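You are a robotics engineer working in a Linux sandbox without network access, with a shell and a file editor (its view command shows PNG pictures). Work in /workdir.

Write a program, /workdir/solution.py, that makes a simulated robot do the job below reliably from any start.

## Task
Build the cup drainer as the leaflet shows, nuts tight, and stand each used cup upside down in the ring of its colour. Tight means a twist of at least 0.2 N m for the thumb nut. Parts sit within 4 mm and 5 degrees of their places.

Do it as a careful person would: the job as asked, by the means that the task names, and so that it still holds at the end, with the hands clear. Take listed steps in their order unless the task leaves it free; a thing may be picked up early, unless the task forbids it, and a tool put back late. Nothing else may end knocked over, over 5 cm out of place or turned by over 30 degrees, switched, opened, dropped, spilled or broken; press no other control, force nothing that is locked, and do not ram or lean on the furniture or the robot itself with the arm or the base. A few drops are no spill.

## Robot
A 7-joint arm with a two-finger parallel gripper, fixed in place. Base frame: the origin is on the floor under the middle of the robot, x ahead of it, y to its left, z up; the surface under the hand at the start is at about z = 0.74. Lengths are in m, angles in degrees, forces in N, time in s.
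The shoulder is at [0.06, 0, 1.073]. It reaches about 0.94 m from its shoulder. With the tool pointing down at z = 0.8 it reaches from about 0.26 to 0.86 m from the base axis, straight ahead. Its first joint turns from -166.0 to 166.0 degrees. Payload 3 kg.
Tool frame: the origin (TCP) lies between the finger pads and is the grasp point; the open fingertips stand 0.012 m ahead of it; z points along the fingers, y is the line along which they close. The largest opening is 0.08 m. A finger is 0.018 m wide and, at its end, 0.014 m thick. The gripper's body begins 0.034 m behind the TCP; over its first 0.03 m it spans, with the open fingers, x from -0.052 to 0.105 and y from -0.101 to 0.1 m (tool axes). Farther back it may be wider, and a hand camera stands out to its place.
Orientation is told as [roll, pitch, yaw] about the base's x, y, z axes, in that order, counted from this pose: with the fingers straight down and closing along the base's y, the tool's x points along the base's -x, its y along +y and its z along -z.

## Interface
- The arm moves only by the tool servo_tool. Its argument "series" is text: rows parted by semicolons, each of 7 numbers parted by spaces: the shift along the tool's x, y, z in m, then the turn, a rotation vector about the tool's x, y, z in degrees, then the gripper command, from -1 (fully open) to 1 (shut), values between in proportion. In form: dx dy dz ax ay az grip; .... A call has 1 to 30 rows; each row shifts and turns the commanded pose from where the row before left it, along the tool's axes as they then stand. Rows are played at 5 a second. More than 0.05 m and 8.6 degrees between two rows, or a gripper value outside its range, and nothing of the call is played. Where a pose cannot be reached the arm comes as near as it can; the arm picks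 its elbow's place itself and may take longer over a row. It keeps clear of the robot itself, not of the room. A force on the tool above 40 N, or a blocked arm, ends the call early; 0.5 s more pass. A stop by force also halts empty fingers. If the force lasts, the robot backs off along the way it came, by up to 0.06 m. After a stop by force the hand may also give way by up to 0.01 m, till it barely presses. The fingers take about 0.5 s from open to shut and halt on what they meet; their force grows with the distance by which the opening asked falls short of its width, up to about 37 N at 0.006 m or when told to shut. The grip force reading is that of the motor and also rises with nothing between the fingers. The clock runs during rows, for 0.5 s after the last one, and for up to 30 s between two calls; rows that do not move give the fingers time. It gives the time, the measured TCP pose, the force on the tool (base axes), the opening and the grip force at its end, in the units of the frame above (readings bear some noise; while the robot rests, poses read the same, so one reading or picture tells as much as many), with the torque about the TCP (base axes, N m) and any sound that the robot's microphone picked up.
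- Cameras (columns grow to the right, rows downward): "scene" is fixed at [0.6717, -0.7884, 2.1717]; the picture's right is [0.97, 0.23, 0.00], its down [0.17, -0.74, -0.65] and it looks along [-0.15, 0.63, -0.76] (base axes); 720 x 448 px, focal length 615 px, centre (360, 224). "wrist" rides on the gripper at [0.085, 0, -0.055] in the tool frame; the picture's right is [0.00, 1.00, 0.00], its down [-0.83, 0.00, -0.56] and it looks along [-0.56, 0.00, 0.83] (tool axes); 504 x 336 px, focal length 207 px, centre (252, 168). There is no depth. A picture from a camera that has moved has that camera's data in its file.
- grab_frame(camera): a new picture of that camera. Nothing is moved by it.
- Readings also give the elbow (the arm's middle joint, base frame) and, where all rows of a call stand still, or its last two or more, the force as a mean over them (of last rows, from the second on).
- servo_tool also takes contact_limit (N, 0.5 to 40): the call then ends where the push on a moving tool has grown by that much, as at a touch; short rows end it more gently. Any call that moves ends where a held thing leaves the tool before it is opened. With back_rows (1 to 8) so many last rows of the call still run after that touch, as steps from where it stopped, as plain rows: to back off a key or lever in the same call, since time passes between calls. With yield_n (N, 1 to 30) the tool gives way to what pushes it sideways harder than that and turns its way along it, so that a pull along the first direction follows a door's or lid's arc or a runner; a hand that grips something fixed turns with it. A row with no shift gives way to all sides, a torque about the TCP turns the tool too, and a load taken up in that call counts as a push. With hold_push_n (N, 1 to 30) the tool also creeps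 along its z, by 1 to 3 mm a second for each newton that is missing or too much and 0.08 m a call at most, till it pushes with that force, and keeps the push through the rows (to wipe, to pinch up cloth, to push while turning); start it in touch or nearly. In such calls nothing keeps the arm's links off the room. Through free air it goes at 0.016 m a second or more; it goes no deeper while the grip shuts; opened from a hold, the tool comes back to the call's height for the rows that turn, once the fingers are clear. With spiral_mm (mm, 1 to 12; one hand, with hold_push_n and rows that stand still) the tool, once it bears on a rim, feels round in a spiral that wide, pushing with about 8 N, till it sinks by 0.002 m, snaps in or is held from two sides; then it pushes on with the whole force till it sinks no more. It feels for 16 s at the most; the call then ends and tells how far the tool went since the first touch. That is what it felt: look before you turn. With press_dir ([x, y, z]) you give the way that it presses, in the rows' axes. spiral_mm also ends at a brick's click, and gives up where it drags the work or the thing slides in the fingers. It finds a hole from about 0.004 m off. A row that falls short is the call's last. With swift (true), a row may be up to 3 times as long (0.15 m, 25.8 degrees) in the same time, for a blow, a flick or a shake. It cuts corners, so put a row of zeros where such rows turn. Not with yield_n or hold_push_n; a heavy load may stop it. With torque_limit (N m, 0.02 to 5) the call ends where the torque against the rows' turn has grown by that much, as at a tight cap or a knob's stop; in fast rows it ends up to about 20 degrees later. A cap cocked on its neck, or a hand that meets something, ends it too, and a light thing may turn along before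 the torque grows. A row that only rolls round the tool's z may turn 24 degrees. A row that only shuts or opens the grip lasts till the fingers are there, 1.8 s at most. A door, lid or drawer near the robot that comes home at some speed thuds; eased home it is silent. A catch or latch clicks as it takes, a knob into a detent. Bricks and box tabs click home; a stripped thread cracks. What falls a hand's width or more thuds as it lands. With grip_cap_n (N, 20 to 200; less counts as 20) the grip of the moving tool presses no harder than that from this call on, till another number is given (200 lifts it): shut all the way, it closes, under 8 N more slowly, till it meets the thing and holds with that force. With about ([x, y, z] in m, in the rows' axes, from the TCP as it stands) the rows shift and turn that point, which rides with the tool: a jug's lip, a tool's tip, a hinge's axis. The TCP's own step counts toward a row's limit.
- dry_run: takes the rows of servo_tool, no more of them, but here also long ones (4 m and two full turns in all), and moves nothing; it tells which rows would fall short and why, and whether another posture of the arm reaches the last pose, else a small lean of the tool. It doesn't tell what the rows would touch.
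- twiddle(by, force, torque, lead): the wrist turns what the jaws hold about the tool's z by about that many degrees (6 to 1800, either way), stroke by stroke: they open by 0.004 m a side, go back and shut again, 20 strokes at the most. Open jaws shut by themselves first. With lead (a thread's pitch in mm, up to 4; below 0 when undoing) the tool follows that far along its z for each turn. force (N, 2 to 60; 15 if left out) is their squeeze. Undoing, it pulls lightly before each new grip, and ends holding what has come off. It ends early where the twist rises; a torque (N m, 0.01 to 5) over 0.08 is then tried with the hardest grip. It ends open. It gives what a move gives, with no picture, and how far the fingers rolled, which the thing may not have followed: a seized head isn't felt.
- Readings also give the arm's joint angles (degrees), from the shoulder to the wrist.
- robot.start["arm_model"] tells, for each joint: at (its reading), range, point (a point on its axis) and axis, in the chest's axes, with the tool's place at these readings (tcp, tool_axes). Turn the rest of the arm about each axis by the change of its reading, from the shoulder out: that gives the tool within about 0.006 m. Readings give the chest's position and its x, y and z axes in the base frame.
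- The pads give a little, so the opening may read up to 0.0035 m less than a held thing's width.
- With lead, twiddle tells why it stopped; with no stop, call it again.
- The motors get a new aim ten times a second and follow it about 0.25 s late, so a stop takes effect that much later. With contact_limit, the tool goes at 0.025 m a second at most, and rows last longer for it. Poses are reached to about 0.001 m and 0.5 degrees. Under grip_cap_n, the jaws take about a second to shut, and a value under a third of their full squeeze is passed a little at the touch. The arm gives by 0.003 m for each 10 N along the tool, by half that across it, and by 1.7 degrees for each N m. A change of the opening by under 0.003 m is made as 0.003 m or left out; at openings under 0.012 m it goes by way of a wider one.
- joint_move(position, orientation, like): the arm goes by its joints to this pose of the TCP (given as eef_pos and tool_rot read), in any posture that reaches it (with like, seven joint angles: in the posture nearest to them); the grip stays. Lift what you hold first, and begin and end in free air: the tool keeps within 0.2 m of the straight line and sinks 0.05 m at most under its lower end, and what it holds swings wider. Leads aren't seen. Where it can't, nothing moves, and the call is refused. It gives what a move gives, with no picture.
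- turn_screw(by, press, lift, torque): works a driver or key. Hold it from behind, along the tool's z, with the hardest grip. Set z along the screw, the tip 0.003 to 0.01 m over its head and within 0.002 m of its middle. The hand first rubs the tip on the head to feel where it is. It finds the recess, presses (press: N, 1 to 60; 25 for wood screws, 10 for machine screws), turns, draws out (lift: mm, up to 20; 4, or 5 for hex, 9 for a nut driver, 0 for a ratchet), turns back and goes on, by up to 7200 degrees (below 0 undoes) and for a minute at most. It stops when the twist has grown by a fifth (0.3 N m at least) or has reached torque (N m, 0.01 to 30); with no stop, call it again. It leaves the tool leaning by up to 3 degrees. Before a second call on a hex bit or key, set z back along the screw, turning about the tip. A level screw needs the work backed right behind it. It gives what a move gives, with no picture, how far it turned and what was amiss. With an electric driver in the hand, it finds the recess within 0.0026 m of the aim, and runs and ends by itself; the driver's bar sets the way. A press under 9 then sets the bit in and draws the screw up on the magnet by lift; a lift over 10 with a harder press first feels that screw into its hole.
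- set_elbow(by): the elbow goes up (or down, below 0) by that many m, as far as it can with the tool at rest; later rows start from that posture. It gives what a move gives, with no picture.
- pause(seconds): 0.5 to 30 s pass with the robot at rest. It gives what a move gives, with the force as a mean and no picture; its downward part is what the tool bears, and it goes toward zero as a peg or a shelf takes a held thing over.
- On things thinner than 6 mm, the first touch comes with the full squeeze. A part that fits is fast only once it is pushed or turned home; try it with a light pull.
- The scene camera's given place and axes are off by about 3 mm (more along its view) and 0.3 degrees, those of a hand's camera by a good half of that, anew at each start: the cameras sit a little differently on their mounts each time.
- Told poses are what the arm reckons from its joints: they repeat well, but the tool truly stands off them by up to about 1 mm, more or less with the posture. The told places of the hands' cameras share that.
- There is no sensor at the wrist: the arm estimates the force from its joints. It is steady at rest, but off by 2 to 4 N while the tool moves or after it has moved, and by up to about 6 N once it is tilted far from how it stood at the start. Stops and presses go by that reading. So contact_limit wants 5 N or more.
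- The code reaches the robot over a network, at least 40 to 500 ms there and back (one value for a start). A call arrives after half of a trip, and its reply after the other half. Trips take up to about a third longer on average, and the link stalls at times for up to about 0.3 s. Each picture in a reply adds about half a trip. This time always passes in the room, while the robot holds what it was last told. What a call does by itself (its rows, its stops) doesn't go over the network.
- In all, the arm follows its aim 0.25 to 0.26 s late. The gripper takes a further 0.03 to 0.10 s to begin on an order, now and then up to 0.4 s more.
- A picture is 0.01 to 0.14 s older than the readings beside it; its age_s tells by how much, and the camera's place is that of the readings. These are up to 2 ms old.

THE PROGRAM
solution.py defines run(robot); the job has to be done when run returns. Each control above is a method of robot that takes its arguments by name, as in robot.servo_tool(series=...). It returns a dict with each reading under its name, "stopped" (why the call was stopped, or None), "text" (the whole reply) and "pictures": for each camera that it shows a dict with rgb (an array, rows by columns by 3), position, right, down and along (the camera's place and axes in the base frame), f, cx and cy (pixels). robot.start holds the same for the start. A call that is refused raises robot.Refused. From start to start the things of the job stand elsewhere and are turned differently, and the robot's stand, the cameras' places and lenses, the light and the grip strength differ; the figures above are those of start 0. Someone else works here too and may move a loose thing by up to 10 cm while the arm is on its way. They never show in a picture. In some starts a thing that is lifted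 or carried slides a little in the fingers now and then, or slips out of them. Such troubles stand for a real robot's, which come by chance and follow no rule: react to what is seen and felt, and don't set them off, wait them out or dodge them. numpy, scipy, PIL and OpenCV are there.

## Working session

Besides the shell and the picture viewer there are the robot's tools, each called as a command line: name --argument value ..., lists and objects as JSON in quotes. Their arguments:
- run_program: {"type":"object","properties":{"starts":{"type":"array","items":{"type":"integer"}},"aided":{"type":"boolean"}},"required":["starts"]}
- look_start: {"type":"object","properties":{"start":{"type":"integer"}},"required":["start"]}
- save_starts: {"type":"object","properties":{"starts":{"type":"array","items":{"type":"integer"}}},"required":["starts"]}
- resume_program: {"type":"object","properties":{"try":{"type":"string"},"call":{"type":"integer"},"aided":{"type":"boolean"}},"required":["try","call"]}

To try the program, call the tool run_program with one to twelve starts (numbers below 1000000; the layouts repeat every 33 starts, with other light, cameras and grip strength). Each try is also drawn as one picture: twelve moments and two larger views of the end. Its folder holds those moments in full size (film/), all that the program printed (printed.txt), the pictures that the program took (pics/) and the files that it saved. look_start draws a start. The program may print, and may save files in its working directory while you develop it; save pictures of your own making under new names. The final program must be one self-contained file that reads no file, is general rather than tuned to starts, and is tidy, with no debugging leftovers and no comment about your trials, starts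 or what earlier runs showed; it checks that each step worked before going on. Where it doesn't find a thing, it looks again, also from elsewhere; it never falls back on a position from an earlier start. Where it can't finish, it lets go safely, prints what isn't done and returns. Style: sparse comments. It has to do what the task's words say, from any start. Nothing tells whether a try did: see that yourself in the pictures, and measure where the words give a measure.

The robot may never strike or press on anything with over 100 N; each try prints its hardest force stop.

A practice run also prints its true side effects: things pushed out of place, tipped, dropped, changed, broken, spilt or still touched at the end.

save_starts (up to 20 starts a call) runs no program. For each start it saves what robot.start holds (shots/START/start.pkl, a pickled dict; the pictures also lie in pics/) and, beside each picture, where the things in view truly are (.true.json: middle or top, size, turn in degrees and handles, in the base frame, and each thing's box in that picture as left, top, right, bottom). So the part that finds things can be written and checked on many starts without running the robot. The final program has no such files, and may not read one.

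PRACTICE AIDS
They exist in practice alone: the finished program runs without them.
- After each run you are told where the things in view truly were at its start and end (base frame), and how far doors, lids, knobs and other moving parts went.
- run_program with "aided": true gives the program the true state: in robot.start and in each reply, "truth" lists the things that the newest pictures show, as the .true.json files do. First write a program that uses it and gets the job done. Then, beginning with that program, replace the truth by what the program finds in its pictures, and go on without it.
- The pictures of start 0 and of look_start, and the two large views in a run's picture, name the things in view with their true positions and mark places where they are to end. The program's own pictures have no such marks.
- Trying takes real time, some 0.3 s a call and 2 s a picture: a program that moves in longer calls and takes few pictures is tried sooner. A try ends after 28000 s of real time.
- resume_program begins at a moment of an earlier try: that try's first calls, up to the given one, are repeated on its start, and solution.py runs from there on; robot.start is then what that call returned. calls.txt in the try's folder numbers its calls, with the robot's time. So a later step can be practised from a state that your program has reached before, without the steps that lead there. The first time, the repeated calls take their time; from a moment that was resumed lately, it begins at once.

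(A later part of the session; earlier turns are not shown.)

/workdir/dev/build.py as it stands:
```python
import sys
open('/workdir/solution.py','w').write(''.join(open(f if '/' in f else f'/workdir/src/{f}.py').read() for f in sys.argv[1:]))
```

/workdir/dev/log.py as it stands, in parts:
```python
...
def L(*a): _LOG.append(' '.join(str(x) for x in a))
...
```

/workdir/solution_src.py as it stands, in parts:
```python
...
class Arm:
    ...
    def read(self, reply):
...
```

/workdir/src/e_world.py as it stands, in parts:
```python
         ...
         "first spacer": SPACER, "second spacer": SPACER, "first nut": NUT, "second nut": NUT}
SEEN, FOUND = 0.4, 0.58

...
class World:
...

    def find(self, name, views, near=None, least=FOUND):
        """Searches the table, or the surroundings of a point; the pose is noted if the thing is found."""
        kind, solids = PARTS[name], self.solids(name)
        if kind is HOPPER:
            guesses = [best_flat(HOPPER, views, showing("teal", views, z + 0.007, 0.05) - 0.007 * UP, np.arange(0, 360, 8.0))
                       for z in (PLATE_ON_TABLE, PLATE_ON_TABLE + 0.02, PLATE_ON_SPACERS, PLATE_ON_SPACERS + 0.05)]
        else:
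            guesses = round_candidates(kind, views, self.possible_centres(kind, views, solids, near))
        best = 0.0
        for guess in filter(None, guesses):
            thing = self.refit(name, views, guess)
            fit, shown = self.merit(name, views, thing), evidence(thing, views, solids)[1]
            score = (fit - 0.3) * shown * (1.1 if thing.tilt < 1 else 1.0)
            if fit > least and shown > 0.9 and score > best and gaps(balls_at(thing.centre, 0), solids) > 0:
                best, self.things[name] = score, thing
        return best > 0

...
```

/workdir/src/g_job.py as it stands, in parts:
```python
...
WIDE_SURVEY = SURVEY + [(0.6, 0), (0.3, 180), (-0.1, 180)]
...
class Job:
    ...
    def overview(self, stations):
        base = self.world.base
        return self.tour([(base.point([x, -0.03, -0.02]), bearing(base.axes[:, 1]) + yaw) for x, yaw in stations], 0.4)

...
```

```bash
cd /workdir; cat src/g_job.py; cat dev/log.py; cat dev/mk.sh
```

```text
# ---------------------------------------------------------------- the job

SURVEY = [(-0.15, 0), (0.0, -80), (0.1, 0), (0.15, 80), (0.38, 0)]
WIDE_SURVEY = SURVEY + [(0.6, 0), (0.3, 180), (-0.1, 180)]
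NUDGES = np.vstack([0 * UP, circle(0 * UP, 0.0018, 4)])
CUP_SQUEEZE = 0.005
NUT_TIGHT_AT = PLATE_ON_SPACERS + NUT.collar + NUT.height / 2


class Job:
    def __init__(self, robot):
        self.robot = robot
        self.arm = Arm(robot)
        self.world = World()
        self.planner = Planner(self.arm.chain, self.world)
        self.mount = np.zeros(6)
        self.views = {}
        self.held, self.hold, self.misses = None, None, 0
        self.placed = {}

    # ---- moving

    def riding(self):
        hand = hand_balls(self.arm.width)
        return np.vstack([hand, self.hold.balls()]) if self.held else hand

    def move(self, p, R=None):
        stopped = self.arm.line(p, R)
        if stopped or norm(self.arm.p - p) > 0.005:
            raise Trouble(stopped or "the hand fell short of its aim")

    def travel(self, p, R, q):
        arm = self.arm
        out, postures, into, bend = self.planner.path((arm.aim, arm.aim_R, arm.q), (p, R, q), self.riding(),
                                                      self.world.solids(self.held), bool(self.held))
        if norm(out - arm.aim) > 0.001:
            self.move(out)
        legs = int(np.abs(postures[-1] - postures[0]).max() // 70) + 1
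        cuts = np.linspace(0, len(postures) - 1, legs + (legs % 2 if bend else 0) + 1).round().astype(int)
        for first, last in zip(cuts, cuts[1:]):
            ps, Rs = arm.chain.forward(postures[first:last + 1])[:2]
            if last == cuts[-1]:
                ps[-1], Rs[-1] = into, R
            stopped = arm.swing(ps, Rs, postures[last])
            if stopped:
                raise Trouble(stopped)
        if norm(into - p) > 0.001 or norm(arm.p - p) > 0.002:
            self.move(p, R)

    def back_off(self):
        self.arm.line(self.arm.aim - BACK_OFF * self.arm.aim_R[:, 2])

    # ---- looking

    def look(self):
        arm = self.arm
        arm.wait(1)
        picture = self.robot.grab_frame(camera="wrist")["pictures"]["wrist"]
        if self.held:
            self.world.things[self.held] = self.hold.carried_by(arm.p, arm.R)
        return HandView(picture, self.mount, arm.p, arm.R, arm.width)

    def tour(self, stations, distance):
        """Pictures of the given points along the given bearings, as far as the arm gets there."""
        views = []
        for point, yaw in stations:
            try:
                self.travel(*self.planner.viewpoint(point, yaw, distance, self.riding(), self.world.solids()))
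                views.append(self.look())
            except Trouble as trouble:
                print("No view:", trouble)
        if not views:
            raise Trouble("there is no place to look from")
        return views

    def look_round(self, point, yaws):
        ahead = bearing(self.world.base.axes[:, 1])
        return self.tour([(point, ahead + yaw) for yaw in yaws], 0.3)

    def overview(self, stations):
        base = self.world.base
        return self.tour([(base.point([x, -0.03, -0.02]), bearing(base.axes[:, 1]) + yaw) for x, yaw in stations], 0.4)

    def survey(self):
        world, scene_mount = self.world, np.zeros(6)
        views = [View(self.robot.start["pictures"]["scene"], scene_mount)]
        world.unknown = [Solid(0.85 * UP, np.eye(3), np.array([2, 2, 0.17]))]
        bearings = [0, 45, -45, 90, -90]
        while not world.find_base(views):
            if not bearings:
                raise Trouble("the drainer's base was not found")
            yaw = bearings.pop(0)
            views += self.tour([(0.6 * heading(yaw) + TABLE * UP, yaw)], 0.45)
        base = world.base
        world.unknown = [Solid(base.point([0, y, 0]), base.axes, np.array([2, 0.5, top])) for y, top in ((0, 0.15), (0.68, 0.26))]
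        views += self.overview(SURVEY)
        world.find_base(views, (self.mount, scene_mount))
        world.find_surroundings(views)
        missing = [name for name in PARTS if not self.find(name, views)]
        if missing:
            views += self.overview(WIDE_SURVEY[len(SURVEY):])
            for name in missing:
                self.find(name, views)
        world.unknown = []

    def find(self, name, views, near=None):
        found = self.world.find(name, views, near)
        if found:
            self.views[name] = views
        return found

    def search(self, name):
        """Looks for a thing about its last place, then all over the table."""
        self.arm.jaws(0.08)
        if name in self.world.things:
            last = self.world.things[name].centre
            near = last * [1, 1, 0] + (self.world.floor(name, last) + 0.03) * UP
            if self.find(name, self.look_round(near, (0, -70, 70)), near):
                return
        if not self.find(name, self.overview(WIDE_SURVEY)):
            self.world.things.pop(name, None)
            raise Trouble(f"the {name} was not found")

    def moved(self, name, view):
        fit, shown = self.world.evidence(name, [view], slack=0.003)
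        return shown > 0.5 and fit < 0.3 and agreement(self.world.things[name], [view], self.world.solids(name)) < 0.4

    def watch(self, name):
        """Looks closely at the thing to be taken; if it or a neighbour has moved, finds it again."""
        world, view = self.world, self.look()
        moved = [other for other in PARTS if other in world.things and other not in self.placed
                 and norm(world.things[other].centre - self.arm.p) < 0.22 and self.moved(other, view)]
        if moved:
            self.back_off()
            for other in moved:
                self.search(other)
            raise Trouble(f"not where it was: {', '.join(moved)}")
        views = self.views[name][-5:] + [view]
        thing, alone = world.fit(name, views), world.refit(name, [view])
        if norm(alone.centre - thing.centre) > 0.003 and world.merit(name, [view], alone) > world.merit(name, [view], thing) + 0.2:
            views, thing = [view], alone
        self.views[name], world.things[name] = views, thing
        if thing.kind is NUT:
            world.things[name] = world.with_collar(name, views)

    def watch_hold(self):
        """Measures how the held thing sits in the fingers."""
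        world, arm, view = self.world, self.arm, self.look()
        self.check_grip()
        share = min(1, arm.width / width_of(self.hold)) if self.hold.kind in CUPS else 1
        thing = world.fit_in_hand(self.held, view.narrowed(share), arm.R)
        world.things[self.held], self.hold = thing, thing.seen_from(arm.p, arm.R)
        return view

    # ---- taking

    def check_grip(self):
        """If the fingers have lost their thing, finds it again."""
        arm, name, kind = self.arm, self.held, self.hold.kind
        low, high = (0.012, 0.028) if kind is HOPPER else (2 * kind.foot - 0.006, 2 * (kind.top + kind.lip) + 0.003)
        if low < arm.width < high and arm.squeeze > 1.5:
            return
        self.held = None
        arm.jaws(opening_for(self.hold))
        self.back_off()
        self.search(name)
        raise Trouble(f"the {name} is not in the fingers")

    def grasp_pose(self, name, hold, R):
        p, R = tool_pose(self.world.things[name], hold, R)
        return p + max(0, 0.002 - headroom(posed(hand_balls(self.arm.width), p, R))) * UP, R

    def approach(self, name, hold, access):
        """Brings the open fingers round the thing."""
        arm = self.arm
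        arm.jaws(opening_for(hold))
        self.travel(access.p - BACK_OFF * access.R[:, 2] + HOVER * UP, access.R, access.q)
        self.watch(name)
        p, R = self.grasp_pose(name, hold, access.R)
        if norm(p - access.p) > 0.006 or angle(R[:, 2], access.R[:, 2]) > 6:
            raise Trouble(f"the {name} lies differently")
        self.move(p - BACK_OFF * R[:, 2], R)
        arm.line(p, contact_limit=8)
        if norm(arm.p - p) > 0.004:
            self.back_off()
            self.search(name)
            raise Trouble(f"the fingers met something on the way to the {name}")
        self.watch(name)
        p, R = self.grasp_pose(name, hold, R)
        if norm(p - arm.aim) > 0.008 or angle(R[:, 2], arm.aim_R[:, 2]) > 10:
            self.back_off()
            raise Trouble(f"the {name} lies differently")
        if norm(p - arm.aim) > 0.0015:
            arm.line(p, R, contact_limit=8)

    def take(self, name, hold, access, lift):
        arm = self.arm
        self.approach(name, hold, access)
        seen = self.world.things[name].seen_from(arm.p, arm.R)
        arm.jaws(width_of(seen) - CUP_SQUEEZE if hold.kind in CUPS else 0)
        arm.wait()
        self.held, self.hold, self.misses = name, seen.shifted((hold.centre - seen.centre) * Y), 0
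        self.check_grip()
        self.move(arm.aim + lift * UP)

    def fetch(self, name, goal):
        """Takes a thing in a hold that leads to its goal or, with no goal, to a resting place."""
        world, kind = self.world, PARTS[name]
        thing, holds = world.things[name], holds_of(kind)
        ends = [thing, thing.flipped()] if kind is SPACER else [thing]
        takes = [self.planner.access(end[None], holds, world.solids(name))[0] for end in ends]
        costs = np.array([take.cost for take in takes])
        if costs.min() == np.inf:
            self.search(name)
            raise Trouble(f"the {name} is out of the hand's reach")
        hold = self.planner.destination(name, goal, holds, costs.min(0) + holds.costs)[0]
        end = np.argmin(costs[:, hold])
        world.things[name] = ends[end]
        rods = world.base.point(patch(RODS, [0], 0))
        on_rod = kind in (SPACER, HOPPER) and norm((thing.balls()[:, None, :3] - rods)[..., :2]).min() < 0.022
        lowest = thing.centre[2] - (0.042 if kind is HOPPER else kind.depth(thing.axis[2]))
        self.take(name, holds.poses[hold], takes[end][hold], max(0.03, (ROD_TOP + 0.015 - lowest) * on_rod))

    def loose(self):
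        return [name for name in PARTS if name in self.world.things and name not in self.placed]

    def effort(self, name, *without):
        if name not in self.world.things:
            return 99
        return self.planner.effort(self.world.things[name], self.world.solids(name, *without))

    def blocker(self, name, goal):
        """A loose part that has to go before this one can be taken and put, if there is one."""
        world, others = self.world, [other for other in self.loose() if other != name]

        def cost(*without):
            if goal is None:
                return self.effort(name, *without)
            place = goal.over(world.things[goal.on])
            seat = place.shifted(-goal.drop * UP).balls()
            taken = any(gaps(seat, world.things[other].solids()).min() < 0.001 for other in others if other not in without)
            return self.effort(name, *without) + self.planner.effort(place, world.solids(name, *without), goal.rise) + 99 * taken

        if cost() < cost(*others) + RESTAGING:
            return None
        movable = [other for other in others if self.effort(other) < 99]
        return min(movable, key=lambda other: cost(other) + 20 * norm(world.things[other].centre - world.things[name].centre), default=None)

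    def shut_in(self, step):
        """A loose part that would be hard to take once this step is done, if there is one."""
        world, loose = self.world, self.loose()
        built = [solid for name in step for solid in finished(world.base)[name].solids()]
        for name in loose:
            if name not in step and self.planner.effort(world.things[name], world.solids(*loose) + built) > self.effort(name, *loose) + 2:
                return name
        return None

    # ---- putting

    def single_hold(self):
        hold = self.hold
        across = unit(np.cross(Y, hold.axis))
        poses = (hold if hold.kind is HOPPER else replace(hold, axes=np.array([across, np.cross(hold.axis, across), hold.axis]).T))[None]
        return Holds(poses, opening_for(poses), np.zeros(1))

    def deliver(self, goal):
        """Puts the held thing at its goal or, where this hold can't do that, down on the way."""
        self.watch_hold()
        self.misses += 1
        if self.misses > 6:
            return self.set_down()
        self.put(self.planner.destination(self.held, goal if self.misses < 6 else None, self.single_hold(), np.zeros(1), self.misses > 3)[1])

    def put(self, goal):
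        arm, world, name = self.arm, self.world, self.held
        access = self.planner.access(goal.over(world.things[goal.on])[None], self.single_hold(), world.solids(name), goal.rise)[0, 0]
        if access.cost == np.inf:
            raise Trouble(f"the {name} cannot be put there in this hold")
        self.travel(access.p + (goal.rise + 0.02) * UP, access.R, access.q)
        for nudge in NUDGES:
            view = self.watch_hold()
            place = goal.over(world.sighted(goal.on, view) if goal.rise else world.base)
            p, R = tool_pose(place, self.hold, access.R)
            if norm(p - access.p) > 0.012 or angle(R[:, 2], access.R[:, 2]) > 10:
                raise Trouble(f"the {name} has slid in the fingers")
            self.move(p + nudge + (goal.rise + 0.007) * UP, R)
            if self.lower(p + nudge, goal):
                return self.let_go(place.shifted(-goal.drop * UP))
            self.move(p + (goal.rise + 0.02) * UP)
        self.misses += 3
        raise Trouble(f"the {name} does not go into its place")

    def lower(self, p, goal):
        """Lowers the held thing till it bears; tells whether it got past the top of its rod or ring."""
        arm, kind = self.arm, self.hold.kind
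        allowed = 0.5 * goal.rise if goal.drop else 0.004 if goal.rise else 0.008
        if kind in CUPS:
            arm.line(p - 0.002 * UP, step=0.002, contact_limit=5)
        else:
            arm.line(p - (0 if goal.drop else 0.005) * UP, contact_limit=6)
            if goal.rise and arm.p[2] - p[2] > allowed:
                arm.feel_down()
        self.check_grip()
        if kind in CUPS and goal.rise:
            self.watch_hold()
            return self.in_place(self.held, goal)
        return arm.p[2] - p[2] < allowed

    def let_go(self, place):
        world, name = self.world, self.held
        self.held = None
        self.arm.jaws(opening_for(self.hold))
        self.arm.wait()
        world.things[name] = place
        self.back_off()
        self.move(self.arm.aim + HOVER * UP)
        self.views[name] = [self.look()]
        world.things[name] = world.refit(name, self.views[name])
        if world.merit(name, self.views[name], world.things[name]) < SEEN:
            self.search(name)

    def set_down(self):
        """Lowers the held thing on to whatever is under it, and lets go."""
        arm = self.arm
        if not arm.line(arm.aim - headroom(posed(self.riding(), arm.aim, arm.aim_R)) * UP, step=0.004, contact_limit=6):
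            arm.line(arm.aim - 0.004 * UP, step=0.002, contact_limit=5)
        self.let_go(self.hold.carried_by(arm.p, arm.R))

    # ---- the nuts

    def tighten(self, name, goal):
        """Spins the nut down, then turns it home in the hardest grip."""
        arm, world = self.arm, self.world
        seat = goal.over(world.things["hopper"]).centre * [1, 1, 0] + NUT_TIGHT_AT * UP
        R = tool(bearing(world.base.axes[:, 0]) + np.array([0, 180]))
        q, reached = arm.chain.solve(np.tile(seat + 0.05 * UP, (2, 1)), R)
        best = np.argmin(np.abs(q[:, 6] + 90) + 1e3 * ~reached)
        R = R[best]
        arm.jaws(0.042)
        self.travel(seat + 0.05 * UP, R, q[best])
        tight = False
        for _ in range(7):
            self.move(seat + 0.0145 * UP, R)
            if "torque" in (arm.twiddle(by=720, lead=1.25, torque=0.3) or ""):
                self.move(seat + 0.0145 * UP, R)
                tight = self.turn_home(seat + 0.007 * UP, R)
                if tight:
                    break
        arm.jaws(0.042)
        self.move(seat + 0.05 * UP, R)
        self.views[name] = [self.look()]
        world.things[name] = world.refit(name, self.views[name], Thing(NUT, seat, np.eye(3)))
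        if not tight:
            self.search(name)
            raise Trouble(f"the {name} has not come tight")

    def turn_home(self, p, R):
        arm = self.arm
        arm.jaws(0.042)
        arm.line(p, turn(UP, 15) @ R, contact_limit=8)
        arm.jaws(0)
        arm.wait()
        gripped = abs(arm.width - 2 * NUT.foot) < 0.004
        stopped = arm.line(arm.aim, turn(UP, -15) @ R, turn_step=2.5, torque_limit=0.5)
        arm.jaws(0.042)
        return gripped and "torque" in (stopped or "")

    # ---- the steps

    def in_place(self, name, goal):
        thing, place = self.world.things[name], goal.over(self.world.things[goal.on])
        off = thing.centre - place.centre + goal.drop * UP
        if thing.kind is NUT:
            return norm(off[:2]) < 0.005 and -0.011 < off[2] < 0.006 and thing.tilt < 20
        skew = angle(thing.axes[:, 0], place.axes[:, 0]) if thing.kind is HOPPER else 0
        tilt = min(thing.tilt, 180 - thing.tilt) if thing.kind is SPACER else angle(thing.axis, place.axis)
        return norm(off[:2]) < 0.004 and abs(off[2]) < 0.004 and max(tilt, skew) < 4.5

    def advance(self, name, goal):
        """Does the next thing that brings a part to its goal or, with no goal, out of the way."""
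        if self.held == name:
            self.deliver(goal)
            return goal is None
        if self.held:
            self.deliver(None)
        elif name not in self.world.things:
            self.search(name)
        elif goal and self.in_place(name, goal):
            if PARTS[name] is NUT:
                self.tighten(name, goal)
            self.placed[name] = goal
            return True
        else:
            blocker = self.blocker(name, goal)
            self.fetch(*((blocker, None) if blocker else (name, goal)))
        return False

    def bring(self, name, goal):
        failures = 0
        for _ in range(30):
            self.planner.variety = 0.7 * max(0, failures - 1)
            try:
                if self.advance(name, goal):
                    return
            except Trouble as trouble:
                print("Retrying:", trouble)
                failures += 1
            if failures > 7 and not self.held:
                return

    def inspect(self):
        """Looks the drainer over; what is not in its place is to be done again."""
        world = self.world
        views = self.look_round(world.base.point([0, 0, 0.09]), (-50, 50))
        for name, goal in list(self.placed.items()):
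            if world.evidence(name, views)[1] > 0.8:
                world.things[name] = world.refit(name, views)
                if world.merit(name, views, world.things[name]) < SEEN or not self.in_place(name, goal):
                    del self.placed[name]
                    self.search(name)

    def do_step(self, step):
        """Places the step's parts, the easiest first."""
        for _ in range(4):
            name = self.shut_in(step)
            if name is None:
                break
            self.bring(name, None)
        waiting = [name for name in step if name not in self.placed]
        while waiting:
            name = min(waiting, key=self.effort)
            waiting.remove(name)
            self.bring(name, step[name])
        return all(name in self.placed for name in step)

    def build(self):
        self.survey()
        setbacks = 0
        while setbacks < 4:
            step = next((step for step in STEPS if not all(name in self.placed for name in step)), None)
            if step is None:
                return
            before = len(self.placed)
            try:
                done = self.do_step(step)
                self.inspect()
            except Trouble as trouble:
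                print("Retrying:", trouble)
                done = False
            setbacks += not done or len(self.placed) <= before


def run(robot):
    job = Job(robot)
    try:
        job.build()
        if job.held:
            job.set_down()
    except Trouble as trouble:
        print("Stopped:", trouble)
    undone = [name for step in STEPS for name in step if name not in job.placed]
    print("Not done: " + ", ".join(undone) if undone else "The drainer is built and the cups stand in their rings.")


# ================= development logging =================
import pickle, time, traceback, zlib
np.set_printoptions(precision=4,suppress=True,linewidth=200)
_LOG=[]; _T0=time.process_time(); _N=[0]; _CALLS=[0]; _TR=[[]]
def L(*a): _LOG.append(' '.join(str(x) for x in a))
def _terr(c,T=None):
    T=_TR[0] if T is None else T
    k=c.kind; Ls=[t for t in T if k.name in t['name']]
    if not Ls: return '-'
    mid=c.centre-c.axis*(0.017 if k is HOPPER else k.collar/2)
    t=min(Ls,key=lambda t:norm(mid-t['centre'])); e=(mid-t['centre'])*1000
    return '('+' '.join(f'{v:.1f}' for v in e)+')'+(f" {c.tilt:.0f}/{t['tilt']}" if c.tilt>1 or t['tilt'] else '')+(f" y{(bearing(c.axes[:,0])-t['yaw']+180)%360-180:.1f}" if k is HOPPER else '')
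def _d(t): return {'kind':t.kind.name,'centre':t.centre,'axes':t.axes}
class _Robot:
    def __init__(s,r): s.r=r; s.start=r.start; s.Refused=r.Refused; s.t=0
    def __getattr__(s,n):
        def f(**k):
            try: d=getattr(s.r,n)(**k)
            except s.r.Refused as e: L('  REFUSED',n,str(e)[:150]); raise
            _CALLS[0]+=1; s.t=d.get('time_s',s.t)
            if n=='grab_frame': _TR[0]=d.get('truth') or []; s.pic=d['pictures'][k['camera']]
            if d.get('stopped') and 'changed by as much' not in d['stopped']: L('  STOP',n,d['stopped'][:150])
            if n=='twiddle': L('  twiddle',d['fingers rolled'],d['strokes'],d['eef_pos'],d['tool_rot'],d['ft_torque'])
            if 'spiral_mm' in k: L('  spiral',d['time_s'],d['eef_pos'])
            if n!='grab_frame':
                for l in d['text'].split('\n'):
                    if l and not l.startswith(('time_s','eef_pos','tool_rot','contact_force','ft_torque','grip_width','gripper_force','joint angles','elbow','chest','mean force','fingers rolled','strokes','stopped','joints allow')): L('  TEXT',n,l[:200])
            return d
        return f
def _wrap(cls,name,pre=None,post=None):
    old=getattr(cls,name)
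    def new(s,*a,**k):
        if pre: pre(s,*a,**k)
        r=old(s,*a,**k)
        if post: post(s,r,*a,**k)
        return r
    setattr(cls,name,new)
def _look(s,v):
    import sys
    a=s.arm; _N[0]+=1; v.n=_N[0]; pic=dict(s.robot.pic); pic['rgb']=cv2.imencode('.png',np.asarray(pic['rgb']))[1]
    pickle.dump({'pic':pic,'p':a.p,'R':a.R,'q':a.q,'w':a.width,'truth':_TR[0],'things':{n:_d(t) for n,t in s.world.things.items()},'table':s.world.table,'held':s.held,'mount':s.mount.copy(),'by':sys._getframe(2).f_code.co_name,'call':_CALLS[0]},open(f'v{_N[0]:03d}.pkl','wb'))
_wrap(Job,'look',post=_look)
def _hd(s): return f'[c{_CALLS[0]} v{_N[0]} t{s.robot.t:.0f} cpu{time.process_time()-_T0:.0f}]'
def _ev(s,n,V): return '%.2f/%.1f'%s.world.evidence(n,V)+' a%.2f'%agreement(s.world.things[n],V,s.world.solids(n))
_wrap(Job,'find',post=lambda s,r,n,V,near=None: L(' find',n,r,_ev(s,n,V) if r else '',_terr(s.world.things[n],sum([getattr(v,'T',[]) for v in V],[])) if r else ''))
_wrap(Job,'look',post=lambda s,v: setattr(v,'T',_TR[0]))
_wrap(Job,'search',pre=lambda s,n: L(_hd(s),'SEARCH',n))
_wrap(Job,'fetch',pre=lambda s,n,g: L(_hd(s),'FETCH',n,'' if g else 'BLOCKER'))
_wrap(Job,'tighten',pre=lambda s,n,g: L(_hd(s),'tighten',n),post=lambda s,r,n,g: L(' tightened',s.world.things[n].centre,_terr(s.world.things[n])))
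def _pose(R): return f'yaw{bearing(-R[:,0]):.0f} tilt{angle(R[:,2],-UP)*np.sign(-R[2,0]):.0f} roll{angle(R[:,1],UP)-90:.0f}'
def _hs(h): return f'{(h.centre*1e3).round(1)} lean{np.degrees(np.arctan2(-h.axis[0],-h.axis[2])):.1f} side{np.degrees(h.axis[1]):.1f}'
_wrap(Job,'take',pre=lambda s,n,h,a,l: L(_hd(s),'take',_hs(h),_pose(a.R),f'cost{a.cost:.1f} q',a.q.round().astype(int)))
_wrap(Job,'watch',post=lambda s,r,n: L('  watch',f'v{_N[0]}',_ev(s,n,s.views[n][-1:]),_terr(s.world.things[n]),'ALONE' if len(s.views[n])==1 else ''))
_wrap(World,'fit_in_hand',pre=lambda s,n,v,R: setattr(s,'hv',v))
_wrap(Job,'watch_hold',post=lambda s,v: L('  hold',f'v{_N[0]}',_ev(s,s.held,[s.world.hv]),_hs(s.hold),'w',s.arm.width,s.arm.squeeze,_terr(s.world.things[s.held])))
_wrap(Job,'put',pre=lambda s,g: L(_hd(s),'put',g.on,g.pose.centre.round(3),f'tilt{g.pose.tilt:.0f}'))
_wrap(World,'sighted',post=lambda s,r,n,v: L('  sighted',n,((r.centre-s.things[n].centre)*1e3).round(1),f'{bearing(r.axes[:,0])-bearing(s.things[n].axes[:,0]):.2f}'))
_wrap(Job,'lower',post=lambda s,r,p,g: L('  lower',r,((s.arm.p-p)*1e3).round(1),_pose(s.arm.R)))
_wrap(Job,'set_down',pre=lambda s: L(_hd(s),'SET DOWN'))
_wrap(Job,'let_go',pre=lambda s,pl: setattr(s,'lg',s.held),post=lambda s,r,pl: L('  left',f'v{_N[0]}',_ev(s,s.lg,s.views[s.lg][-1:]),'off',((s.world.things[s.lg].centre-pl.centre)*1e3).round(1),_terr(s.world.things[s.lg])))
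_wrap(Job,'look_round',post=lambda s,r,p,y: setattr(s,'lr',r))
_wrap(Job,'inspect',pre=lambda s: L(_hd(s),'inspect'),post=lambda s,r: L(' inspected',*[f'{n[:3]} {_ev(s,n,s.lr)}{_terr(s.world.things[n])};' for n in s.placed]))
_print=print
def print(*a): L('>>',*a); _SAID.append(' '.join(str(x) for x in a)[:70].replace('Retrying: ',''))
_SAID=[]
_run=run
def run(robot):
    r=_Robot(robot); P=robot.start['pictures']
    pickle.dump({'pic':dict(P['scene']),'truth':robot.start.get('truth')},open('scene.pkl','wb'))
    try: _run(r)
    except Exception: L(traceback.format_exc()); _print(traceback.format_exc()[-600:])
    L('end',r.t,'cpu',time.process_time()-_T0)
    open('log.txt','w').write('\n'.join(_LOG)+'\n'); _print(' | '.join(_SAID)[-500:])
cd /workdir; python dev/build.py a_head a2_things b_arm c_view d_find e_world f_plan g_job "$@"
```

```bash
cd /workdir; python - <<'E'
import re
p='src/g_job.py'; s=open(p).read()
s=s.replace('''    def find(self, name, views, near=None):
        found = self.world.find(name, views, near)
''','''    def find(self, name, views, near=None, least=FOUND):
        found = self.world.find(name, views, near, least)
''')
s=s.replace('''        if not self.find(name, self.overview(WIDE_SURVEY)):
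            self.world.things.pop(name, None)
''','''        views = self.overview(WIDE_SURVEY)
        if not any(self.find(name, views, least=least) for least in (FOUND, GLIMPSED)):
            self.world.things.pop(name, None)
''')
open(p,'w').write(s)
p='src/e_world.py'; s=open(p).read()
s=s.replace("SEEN, FOUND = 0.4, 0.58","SEEN, GLIMPSED, FOUND = 0.4, 0.48, 0.58")
open(p,'w').write(s)
p='dev/log.py'; s=open(p).read()
s=s.replace("post=lambda s,r,n,V,near=None: L(' find'","post=lambda s,r,n,V,near=None,least=0: L(' find'")
open(p,'w').write(s)
E
sh dev/mk.sh dev/log.py; python -c "import solution"; cat dev/mock.py | head -80
```

```text
exec(open('/workdir/dev/lib.py').read())
REAL=(World.refit,World.merit,World.evidence)
class R0:
    Refused=KeyError
    def __init__(s,P): s.start=P
def go(s,p,R):
    q,ok=s.chain.solve(p[None],R[None],s.q[None].astype(float)); 
    if not ok[0]: OUT.append('UNREACH')
    s.q=q[0]; s.p=s.aim=p; s.R=s.aim_R=R
Arm.line=lambda s,p,R=None,**k: go(s,p,s.aim_R if R is None else R) or ('torque' if 'torque_limit' in k else None)
def sw(s,ps,Rs,q): s.q=q; s.p=s.aim=ps[-1]; s.R=s.aim_R=Rs[-1]
Arm.swing=sw; Arm.wait=lambda s,n=2: None; Arm.twiddle=lambda s,**k:'torque'
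def jaws(s,w): s.width=w if w else 0.028
Arm.jaws=jaws
Job.look=lambda s: (s.held and s.world.things.__setitem__(s.held,s.hold.carried_by(s.arm.p,s.arm.R)),None)[1]
Job.watch=lambda s,n: None; Job.watch_hold=lambda s: s.look(); Job.check_grip=lambda s: None
World.sighted=lambda s,n,v: s.things[n]; World.refit=lambda s,n,V,t=None: t or s.things[n]; World.merit=lambda *a:1; World.evidence=lambda *a,**k:(1,1)
Job.search=lambda s,n: OUT.append('search')
_p=Job.put; _t=Job.take
def put(s,g):
    _p(s,g); OUT.append(f"{angle(s.arm.R[:,2],-UP):.0f}"+('' if g.rise else f"@{g.pose.centre[0]:.2f},{g.pose.centre[1]:.2f}"))
def take(s,n,h,a,l): OUT.append(f"|{n.split()[-1][:2] if 'cup' not in n else n[0].upper()}{angle(a.R[:,2],-UP):.0f}"+(f"c{a.cost:.0f}" if a.cost>4 else '')); _t(s,n,h,a,l)
Job.put=put; Job.take=take
_print=print
def print(*a): OUT.append('['+' '.join(map(str,a))[10:50]+']') if 'built' not in str(a) else 0
def survey(job):
    DD=[d for d in glob.glob(f'/workdir/runs/015_start{job.s}') if job.s!=14]
    if DD:
        V,T,ms,mw=loadrun(DD[0]); w=job.world; M=(World.refit,World.merit,World.evidence); World.refit,World.merit,World.evidence=REAL
        w.find_base(V,(mw,ms)); w.find_surroundings(V)
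        for n in PARTS:
            if not w.find(n,V): OUT.append('no '+n)
            elif PARTS[n] is NUT and w.things[n].tilt>30: w.things[n]=w.with_collar(n,V)
        World.refit,World.merit,World.evidence=M
        return
    P=job.robot.start; w=job.world; v=View(P['pictures']['scene'],np.zeros(6)); v.__class__=HandView
    w.find_base([v]); w.find_surroundings([v]); w.table=np.array([[-0.315,-0.235],[0.885,0.565]])
    T=json.load(open(f'/workdir/shots/{job.s}/pics/000_scene.true.json')); T=T if isinstance(T,list) else T['things']
    for n,k in PARTS.items():
        c=[t for t in T if k.name in t['name']]
        if not c: OUT.append('no '+n); continue
        t=c[-1 if 'second' in n else 0]; ax=turn(UP,t['yaw']) if k is HOPPER else np.eye(3)
        th=Thing(k,np.array(t['centre'])+UP*(0.017 if k is HOPPER else k.collar/2),ax)
        if t.get('tilt'):
            o=[Thing(k,np.array(t['centre']),axes_about(turn(heading(a),float(t['tilt']))@UP)) for a in np.arange(0,360,10.)]
            th=max(o,key=lambda x:evidence(x,[v],[],0.002)[0])
        w.things[n]=th
Job.survey=survey
for s in map(int,sys.argv[1:] if __name__=="__main__" and "mock" in sys.argv[0] else []):
    OUT=[]; t0=time.time(); Job.s=s; run(R0(pickle.load(open(f'/workdir/shots/{s}/start.pkl','rb')))); _print(s,' '.join(OUT).replace(' |','|')[:520],round(time.time()-t0),flush=True)
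```

run_program --starts '[1,2,3,6,7,8]' --aided true

```text
start 1: the program ran to its end; ended at 1312 s after 1177 calls; force stops 0; side effects: none; picture: runs/021_start1/film.png
truly, at the start (base frame, m): catch beaker middle [0.52, 0.509, 0.775], turned 60.0 degrees; drain hopper middle [0.266, 0.437, 0.765], turned -40.0 degrees; spacer tube middle [0.279, 0.301, 0.777], turned -94.0 degrees; spacer tube middle [0.65, 0.467, 0.777], turned -162.0 degrees; used orange cup middle [0.181, 0.72, 0.78], turned 83.0 degrees; used teal cup middle [0.341, 0.664, 0.78], turned -157.0 degrees; used green cup middle [0.086, 0.609, 0.78], turned 46.0 degrees; thumb nut middle [0.413, 0.618, 0.747], turned 30.0 degrees; thumb nut middle [0.612, 0.405, 0.747], turned -155.0 degrees; red mailer left front ear middle [0.517, 0.134, 0.741], turned to -0.0 degrees (shut 90.0, open 0.0); red mailer front wall middle [0.593, 0.056, 0.741], turned to 0.0 degrees (shut 90.0, open 0.0); red mailer left wall top middle [0.547, 0.223, 0.741], turned to 0.0 degrees (shut 90.0, open 0.0); red mailer left inner wall middle [0.525, 0.246, 0.741], turned to 0.0 degrees (shut 90.0, open 0.0); red mailer left outer wall middle [0.571, 0.2, 0.741], turned to -0.0 degrees (shut 90.0, open 0.0); red mailer middle [0.654, 0.117, 0.741], turned -45.0 degrees; red mailer left back ear middle [0.636, 0.254, 0.741], turned to 0.0 degrees (shut 90.0, open 0.0)
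truly, at the end (base frame, m): catch beaker middle [0.385, 0.443, 0.786], turned 79.0 degrees; drain hopper middle [0.266, 0.437, 0.765], turned -40.0 degrees; spacer tube middle [0.279, 0.301, 0.777], turned -94.0 degrees; spacer tube middle [0.65, 0.467, 0.777], turned -162.0 degrees; used orange cup middle [0.181, 0.72, 0.78], turned 83.0 degrees; used teal cup middle [0.341, 0.664, 0.78], turned -157.0 degrees; used green cup middle [0.086, 0.609, 0.78], turned 46.0 degrees; thumb nut middle [0.413, 0.618, 0.747], turned 30.0 degrees; thumb nut middle [0.612, 0.405, 0.747], turned -155.0 degrees; peg board middle [0.523, 0.403, 0.753], turned -45.0 degrees; red mailer left inner wall middle [0.525, 0.246, 0.741], turned to 0.0 degrees (shut 90.0, open 0.0); red mailer left wall top middle [0.547, 0.223, 0.741], turned to 0.0 degrees (shut 90.0, open 0.0); red mailer left outer wall middle [0.571, 0.2, 0.741], turned to -0.0 degrees (shut 90.0, open 0.0); red mailer left front ear middle [0.517, 0.134, 0.741], turned to -0.0 degrees (shut 90.0, open 0.0); red mailer left back ear middle [0.636, 0.254, 0.741], turned to 0.0 degrees (shut 90.0, open 0.0); drainer leaflet middle [0.518, 0.778, 0.873], turned -37.0 degrees
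truly, parts that move: red mailer left front ear turns from 90 (shut) to 0 (open) degrees: -0 at the start, -0 to -0 on the way, -0 at the end; red mailer front wall turns from 90 (shut) to 0 (open) degrees: 0 at the start, 0 to 0 on the way, 0 at the end; red mailer left wall top turns from 90 (shut) to 0 (open) degrees: 0 at the start, 0 to 0 on the way, 0 at the end; red mailer left inner wall turns from 90 (shut) to 0 (open) degrees: 0 at the start, 0 to 0 on the way, 0 at the end; red mailer left outer wall turns from 90 (shut) to 0 (open) degrees: -0 at the start, -0 to -0 on the way, -0 at the end; red mailer left back ear turns from 90 (shut) to 0 (open) degrees: 0 at the start, 0 to 0 on the way, 0 at the end; red mailer left lid wing turns from 90 (shut) to 0 (open) degrees: 0 at the start, 0 to 0 on the way, 0 at the end; red mailer back wall turns from 90 (shut) to 0 (open) degrees: -0 at the start, -0 to -0 on the way, -0 at the end
the hand fell short of its aim | the beaker lies differently | Not done: beaker, first spacer, second spacer, hopper, first nut, seco

start 2: the program ran to its end; ended at 1230 s after 823 calls; force stops 0; side effects: none; picture: runs/021_start2/film.png
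truly, at the start (base frame, m): catch beaker middle [0.497, 0.123, 0.775], turned 58.0 degrees; drain hopper middle [0.32, 0.284, 0.765], turned -37.0 degrees; spacer tube middle [0.455, 0.477, 0.777], turned 84.0 degrees; spacer tube middle [0.719, 0.367, 0.777], turned -172.0 degrees; used orange cup middle [0.365, 0.561, 0.78], turned 35.0 degrees; used teal cup middle [0.235, 0.57, 0.78], turned -56.0 degrees; used green cup middle [0.142, 0.459, 0.78], turned 127.0 degrees; thumb nut middle [0.727, 0.239, 0.747], turned 65.0 degrees; thumb nut middle [0.573, 0.414, 0.747], turned -164.0 degrees
truly, at the end (base frame, m): catch beaker middle [0.411, 0.396, 0.795], turned 85.0 degrees; drain hopper middle [0.32, 0.284, 0.765], turned -37.0 degrees; spacer tube middle [0.511, 0.295, 0.797], turned -163.0 degrees; spacer tube middle [0.31, 0.496, 0.797], turned -105.0 degrees; used orange cup middle [0.365, 0.561, 0.78], turned 35.0 degrees; used teal cup middle [0.235, 0.57, 0.78], turned -56.0 degrees; used green cup middle [0.142, 0.459, 0.78], turned 127.0 degrees; thumb nut middle [0.727, 0.239, 0.747], turned 65.0 degrees; thumb nut middle [0.573, 0.414, 0.747], turned -164.0 degrees; peg board middle [0.594, 0.262, 0.753], turned -45.0 degrees; drainer leaflet middle [0.589, 0.633, 0.873], turned -47.0 degrees; red mailer left inner wall middle [0.595, 0.105, 0.741], turned to 0.0 degrees (shut 90.0, open 0.0)
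truly, parts that move: red mailer left inner wall turns from 90 (shut) to 0 (open) degrees: 0 at the start, 0 to 0 on the way, 0 at the end; red mailer left wall top turns from 90 (shut) to 0 (open) degrees: 0 at the start, 0 to 0 on the way, 0 at the end; red mailer left outer wall turns from 90 (shut) to 0 (open) degrees: -0 at the start, -0 to -0 on the way, -0 at the end; red mailer left back ear turns from 90 (shut) to 0 (open) degrees: 0 at the start, 0 to 0 on the way, 0 at the end; red mailer left front ear turns from 90 (shut) to 0 (open) degrees: -0 at the start, -0 to -0 on the way, -0 at the end; red mailer left lid wing turns from 90 (shut) to 0 (open) degrees: 0 at the start, 0 to 0 on the way, 0 at the end; red mailer right front ear turns from 90 (shut) to 0 (open) degrees: -0 at the start, -0 to -0 on the way, -0 at the end; red mailer right outer wall turns from 90 (shut) to 0 (open) degrees: -0 at the start, -0 to -0 on the way, -0 at the end
Not done: beaker, hopper, first nut, second nut, orange cup, teal cup,

start 3: the program ran to its end; ended at 635 s after 508 calls; force stops 0; side effects: none; picture: runs/021_start3/film.png
truly, at the start (base frame, m): catch beaker middle [0.632, 0.442, 0.775], turned -157.0 degrees; drain hopper middle [0.397, 0.304, 0.765], turned -44.0 degrees; spacer tube middle [0.532, 0.165, 0.777], turned -55.0 degrees; spacer tube middle [0.684, 0.186, 0.777], turned 48.0 degrees; used orange cup middle [0.308, 0.548, 0.78], turned -140.0 degrees; used teal cup middle [0.442, 0.617, 0.78], turned -94.0 degrees; used green cup middle [0.214, 0.458, 0.78], turned 122.0 degrees; thumb nut middle [0.639, 0.274, 0.757], turned 152.0 degrees; thumb nut middle [0.591, 0.135, 0.747], turned -44.0 degrees
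truly, at the end (base frame, m): catch beaker middle [0.482, 0.396, 0.795], turned -16.0 degrees; drain hopper middle [0.397, 0.304, 0.765], turned -44.0 degrees; spacer tube middle [0.532, 0.165, 0.777], turned -55.0 degrees; spacer tube middle [0.684, 0.186, 0.777], turned 48.0 degrees; used orange cup middle [0.308, 0.548, 0.78], turned -140.0 degrees; used teal cup middle [0.442, 0.617, 0.78], turned -94.0 degrees; used green cup middle [0.214, 0.458, 0.78], turned 122.0 degrees; thumb nut middle [0.639, 0.274, 0.757], turned 152.0 degrees; thumb nut middle [0.591, 0.135, 0.747], turned -44.0 degrees; peg board middle [0.67, 0.278, 0.753], turned -38.0 degrees; drainer leaflet middle [0.701, 0.618, 0.873], turned -44.0 degrees; red mailer left inner wall middle [0.666, 0.105, 0.741], turned to 0.0 degrees (shut 90.0, open 0.0)
truly, parts that move: red mailer left inner wall turns from 90 (shut) to 0 (open) degrees: 0 at the start, 0 to 0 on the way, 0 at the end; red mailer left wall top turns from 90 (shut) to 0 (open) degrees: 0 at the start, 0 to 0 on the way, 0 at the end; red mailer left outer wall turns from 90 (shut) to 0 (open) degrees: -0 at the start, -0 to -0 on the way, -0 at the end; red mailer left back ear turns from 90 (shut) to 0 (open) degrees: 0 at the start, 0 to 0 on the way, 0 at the end; red mailer left front ear turns from 90 (shut) to 0 (open) degrees: -0 at the start, -0 to -0 on the way, -0 at the end; red mailer left lid wing turns from 90 (shut) to 0 (open) degrees: 0 at the start, 0 to 0 on the way, 0 at the end; red mailer back wall turns from 90 (shut) to 0 (open) degrees: -0 at the start, -0 to -0 on the way, -0 at the end; red mailer right front ear turns from 90 (shut) to 0 (open) degrees: -0 at the start, -0 to -0 on the way,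 -0 at the end
Not done: beaker, first spacer, second spacer, hopper, first nut, seco

start 6: the program ran to its end; ended at 656 s after 485 calls; force stops 0; side effects: none; picture: runs/021_start6/film.png
truly, at the start (base frame, m): catch beaker middle [0.741, 0.429, 0.775], turned 73.0 degrees; drain hopper middle [0.378, 0.412, 0.765], turned -50.0 degrees; spacer tube middle [0.425, 0.695, 0.777], turned -10.0 degrees; spacer tube middle [0.504, 0.602, 0.777], turned -137.0 degrees; used orange cup middle [0.248, 0.713, 0.78], turned 125.0 degrees; used teal cup middle [0.314, 0.817, 0.78], turned -126.0 degrees; used green cup middle [0.167, 0.631, 0.78], turned 24.0 degrees; thumb nut middle [0.776, 0.517, 0.747], turned -21.0 degrees; thumb nut middle [0.318, 0.597, 0.747], turned 126.0 degrees
truly, at the end (base frame, m): catch beaker middle [0.446, 0.573, 0.795], turned -142.0 degrees; drain hopper middle [0.378, 0.412, 0.765], turned -50.0 degrees; spacer tube middle [0.425, 0.695, 0.777], turned -10.0 degrees; spacer tube middle [0.504, 0.602, 0.777], turned -137.0 degrees; used orange cup middle [0.248, 0.713, 0.78], turned 125.0 degrees; used teal cup middle [0.314, 0.817, 0.78], turned -126.0 degrees; used green cup middle [0.167, 0.631, 0.78], turned 24.0 degrees; thumb nut middle [0.776, 0.517, 0.747], turned -21.0 degrees; thumb nut middle [0.318, 0.597, 0.747], turned 126.0 degrees; peg board middle [0.629, 0.438, 0.753], turned -45.0 degrees; drainer leaflet middle [0.647, 0.817, 0.873], turned -51.0 degrees; red mailer left inner wall middle [0.631, 0.282, 0.741], turned to 0.0 degrees (shut 90.0, open 0.0)
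truly, parts that move: red mailer left inner wall turns from 90 (shut) to 0 (open) degrees: 0 at the start, 0 to 0 on the way, 0 at the end; red mailer left wall top turns from 90 (shut) to 0 (open) degrees: 0 at the start, 0 to 0 on the way, 0 at the end; red mailer left outer wall turns from 90 (shut) to 0 (open) degrees: -0 at the start, -0 to -0 on the way, -0 at the end; red mailer left back ear turns from 90 (shut) to 0 (open) degrees: 0 at the start, 0 to 0 on the way, 0 at the end; red mailer left front ear turns from 90 (shut) to 0 (open) degrees: -0 at the start, -0 to -0 on the way, -0 at the end; red mailer left lid wing turns from 90 (shut) to 0 (open) degrees: 0 at the start, 0 to 0 on the way, 0 at the end; red mailer back wall turns from 90 (shut) to 0 (open) degrees: -0 at the start, -0 to -0 on the way, -0 at the end; red mailer right front ear turns from 90 (shut) to 0 (open) degrees: -0 at the start, -0 to -0 on the way, -0 at the end
the hand fell short of its aim | the hand fell short of its aim | Not done: beaker, first spacer, second spacer, hopper, first nut, seco

start 7: the program ran to its end; ended at 1228 s after 958 calls; force stops 0; side effects: none; picture: runs/021_start7/film.png
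truly, at the start (base frame, m): catch beaker middle [0.546, 0.038, 0.775], turned 99.0 degrees; drain hopper middle [0.385, 0.196, 0.765], turned -37.0 degrees; spacer tube middle [0.811, 0.226, 0.777], turned -165.0 degrees; spacer tube middle [0.76, 0.106, 0.777], turned 146.0 degrees; used orange cup middle [0.282, 0.457, 0.78], turned 76.0 degrees; used teal cup middle [0.495, 0.461, 0.78], turned 82.0 degrees; used green cup middle [0.391, 0.575, 0.78], turned 174.0 degrees; thumb nut middle [0.745, 0.197, 0.747], turned -162.0 degrees; thumb nut middle [0.582, 0.35, 0.747], turned 69.0 degrees
truly, at the end (base frame, m): catch beaker middle [0.482, 0.325, 0.795], turned -81.0 degrees; drain hopper middle [0.385, 0.196, 0.765], turned -37.0 degrees; spacer tube middle [0.38, 0.425, 0.797], turned -108.0 degrees; spacer tube middle [0.582, 0.225, 0.797], turned -151.0 degrees; used orange cup middle [0.282, 0.457, 0.78], turned 76.0 degrees; used teal cup middle [0.495, 0.461, 0.78], turned 82.0 degrees; used green cup middle [0.391, 0.575, 0.78], turned 174.0 degrees; thumb nut middle [0.745, 0.197, 0.747], turned -162.0 degrees; thumb nut middle [0.582, 0.35, 0.747], turned 69.0 degrees; peg board middle [0.665, 0.191, 0.753], turned -45.0 degrees; drainer leaflet middle [0.687, 0.535, 0.873], turned -41.0 degrees; red mailer left inner wall middle [0.662, 0.002, 0.741], turned to 0.0 degrees (shut 90.0, open 0.0)
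truly, parts that move: red mailer left inner wall turns from 90 (shut) to 0 (open) degrees: 0 at the start, 0 to 0 on the way, 0 at the end; red mailer left wall top turns from 90 (shut) to 0 (open) degrees: 0 at the start, 0 to 0 on the way, 0 at the end; red mailer left outer wall turns from 90 (shut) to 0 (open) degrees: -0 at the start, -0 to -0 on the way, -0 at the end; red mailer left back ear turns from 90 (shut) to 0 (open) degrees: 0 at the start, 0 to 0 on the way, 0 at the end; red mailer left front ear turns from 90 (shut) to 0 (open) degrees: -0 at the start, -0 to -0 on the way, -0 at the end; red mailer left lid wing turns from 90 (shut) to 0 (open) degrees: 0 at the start, 0 to 0 on the way, 0 at the end; red mailer right outer wall turns from 90 (shut) to 0 (open) degrees: -0 at the start, -0 to -0 on the way, -0 at the end; red mailer right front ear turns from 90 (shut) to 0 (open) degrees: -0 at the start, -0 to -0 on the way, -0 at the end
Not done: beaker, hopper, first nut, second nut, orange cup, teal cup,

start 8: the program ran to its end; ended at 968 s after 840 calls; force stops 0; side effects: none; picture: runs/021_start8/film.png
truly, at the start (base frame, m): catch beaker middle [0.542, 0.308, 0.775], turned 164.0 degrees; drain hopper middle [0.167, 0.349, 0.765], turned -38.0 degrees; spacer tube middle [0.278, 0.361, 0.777], turned 18.0 degrees; spacer tube middle [0.335, 0.105, 0.78], turned 17.0 degrees; used orange cup middle [0.169, 0.683, 0.78], turned 167.0 degrees; used teal cup middle [0.279, 0.615, 0.78], turned 127.0 degrees; used green cup middle [0.021, 0.524, 0.78], turned 40.0 degrees; thumb nut middle [0.463, 0.388, 0.757], turned 147.0 degrees; thumb nut middle [0.369, 0.477, 0.747], turned -82.0 degrees; peg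 board middle [0.441, 0.335, 0.753], turned -48.0 degrees; red mailer left lid wing middle [0.522, 0.234, 0.741], turned to 0.0 degrees (shut 90.0, open 0.0); drainer leaflet middle [0.494, 0.657, 0.873], turned -52.0 degrees
truly, at the end (base frame, m): catch beaker middle [0.269, 0.466, 0.795], turned 145.0 degrees; drain hopper middle [0.167, 0.349, 0.765], turned -38.0 degrees; spacer tube middle [0.278, 0.361, 0.777], turned 18.0 degrees; spacer tube middle [0.335, 0.105, 0.78], turned 17.0 degrees; used orange cup middle [0.169, 0.683, 0.78], turned 167.0 degrees; used teal cup middle [0.279, 0.615, 0.78], turned 127.0 degrees; used green cup middle [0.021, 0.524, 0.78], turned 40.0 degrees; thumb nut middle [0.463, 0.388, 0.757], turned 147.0 degrees; thumb nut middle [0.369, 0.477, 0.747], turned -82.0 degrees; peg board middle [0.441, 0.335, 0.753], turned -48.0 degrees; drainer leaflet middle [0.494, 0.657, 0.873], turned -52.0 degrees; red mailer left lid wing middle [0.522, 0.234, 0.741], turned to 0.0 degrees (shut 90.0, open 0.0); red mailer left inner wall middle [0.371, 0.116, 0.741], turned to -0.0 degrees (shut 90.0, open 0.0); red mailer left back ear middle [0.474, 0.161, 0.742], turned to 0.0 degrees (shut 90.0, open 0.0)
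truly, parts that move: red mailer left lid wing turns from 90 (shut) to 0 (open) degrees: 0 at the start, 0 to 0 on the way, 0 at the end; red mailer left inner wall turns from 90 (shut) to 0 (open) degrees: -0 at the start, -0 to -0 on the way, -0 at the end; red mailer left back ear turns from 90 (shut) to 0 (open) degrees: 0 at the start, 0 to 0 on the way, 0 at the end; red mailer left wall top turns from 90 (shut) to 0 (open) degrees: -0 at the start, -0 to -0 on the way, -0 at the end; red mailer left outer wall turns from 90 (shut) to 0 (open) degrees: 0 at the start, 0 to 0 on the way, 0 at the end; red mailer lid turns from 90 (shut) to 0 (open) degrees: -0 at the start, -0 to -0 on the way, -0 at the end; red mailer back wall turns from 90 (shut) to 0 (open) degrees: -0 at the start, -0 to -0 on the way, -0 at the end; red mailer right outer wall turns from 90 (shut) to 0 (open) degrees: -0 at the start, -0 to -0 on the way, -0 at the end
Not done: beaker, first spacer, second spacer, hopper, first nut, seco
```

```bash
cd /workdir; head -48 runs/021_start3/log.txt | cut -c1-200; echo; grep -n "SEARCH\|inspected" runs/021_start2/log.txt | head -12 | cut -c1-200
```

```text
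 find hopper False  
 find orange cup False  
 find teal cup False  
 find green cup False  
 find beaker False  
 find first spacer False  
 find second spacer False  
 find first nut False  
 find second nut False  
 find hopper False  
 find orange cup False  
 find teal cup False  
 find green cup False  
 find beaker False  
 find first spacer False  
 find second spacer False  
 find first nut False  
 find second nut False  
[c27 v8 t54 cpu49] SEARCH beaker
 find beaker True 0.83/4.9 a0.77 (0.3 0.1 0.4)
[c57 v16 t120 cpu55] FETCH beaker 
[c57 v16 t120 cpu55] take [ 0.  0. 20.] lean-0.0 side0.0 yaw80 tilt0 roll-0 cost0.1 q [ 38  52   0  82   0  47 -42]
  watch v17 0.83/1.0 a0.91 (0.1 0.0 0.3) 
  watch v18 0.55/1.0 a0.80 (-0.1 0.0 0.3) 
  hold v19 0.63/0.7 a0.81 [ 0.6  0.3 19.7] lean0.6 side-0.1 w 0.0552 43.1 (0.4 -0.3 0.9)
[c71 v19 t141 cpu55] put base [0.    0.    0.035] tilt0
  hold v20 0.39/0.7 a0.78 [ 0.9  0.3 19.7] lean0.0 side0.3 w 0.0552 42.7 (0.8 -0.8 0.4) 1/1
  sighted base [ 0.3 -0.3 -0.4] 0.12
  lower True [-0.2  0.3  0.8] yaw165 tilt0 roll-0
  left v21 0.69/0.8 a0.59 off [-0.1  0.5  0.6] (1.6 0.0 0.2)
[c84 v21 t156 cpu56] inspect
[c93 v23 t168 cpu56] SEARCH beaker
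 find beaker True 0.85/3.0 a0.61 (-1.9 -1.4 1.2) 6/0
 inspected
[c104 v26 t182 cpu59] FETCH beaker 
[c104 v26 t182 cpu59] take [ 0.  0. 20.] lean-0.0 side0.0 yaw30 tilt-6 roll-0 cost0.1 q [ 43  30   0 116   2  39  11]
  watch v27 0.82/1.0 a0.65 (-2.3 -0.9 2.0) 6/0 
  watch v28 0.55/1.0 a0.62 (-2.6 -0.3 2.3) 6/0 
  hold v29 0.51/0.7 a0.78 [-3.3 -0.  21.7] lean-6.2 side0.6 w 0.0549 42.8 (0.2 -0.2 -0.1)
[c117 v29 t199 cpu60] put base [0.    0.    0.035] tilt0
  hold v30 0.50/0.7 a0.76 [-3.3 -0.1 21.7] lean-6.2 side0.9 w 0.0549 42.8 (0.2 -0.6 0.1)
  sighted base [-0.5 -0.1 -0.5] 0.01
  lower True [ 0.4 -0.2  0.9] yaw45 tilt-6 roll-1
  left v31 0.75/1.0 a0.69 off [-3.1 -0.7  0.8] (-3.1 -1.0 0.3) 6/0
[c129 v31 t211 cpu60] FETCH beaker 
[c129 v31 t211 cpu61] take [ 0.  0. 20.] lean-0.0 side0.0 yaw12 tilt-6 roll-0 cost0.1 q [ 42  30   1 117   4  39  27]
  watch v32 0.81/1.0 a0.64 (-2.9 -0.9 2.0) 7/0 
  watch v33 0.61/1.0 a0.54 (-2.6 -1.3 1.9) 7/0 

19:[c27 v8 t61 cpu52] SEARCH beaker
62:[c166 v38 t290 cpu65] SEARCH beaker
64: inspected
86: inspected bea 0.85/2.0 a0.55(-2.1 -3.0 1.4) 4/0;
87:[c235 v53 t387 cpu70] SEARCH first spacer
99:[c290 v66 t476 cpu80] SEARCH second spacer
112:[c356 v81 t587 cpu90] SEARCH beaker
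114: inspected fir 0.55/2.7 a0.88(-1.0 1.1 -0.3); sec 0.53/2.7 a0.91(0.6 -0.3 -0.0);
166:[c500 v111 t786 cpu102] SEARCH beaker
168: inspected fir 0.54/2.7 a0.89(-1.1 1.0 -0.3); sec 0.51/2.7 a0.91(0.5 -0.3 -0.1);
210:[c618 v136 t949 cpu112] SEARCH beaker
212: inspected fir 0.52/2.7 a0.84(-0.8 1.0 -0.3); sec 0.54/2.7 a0.91(0.6 -0.2 0.2);
```

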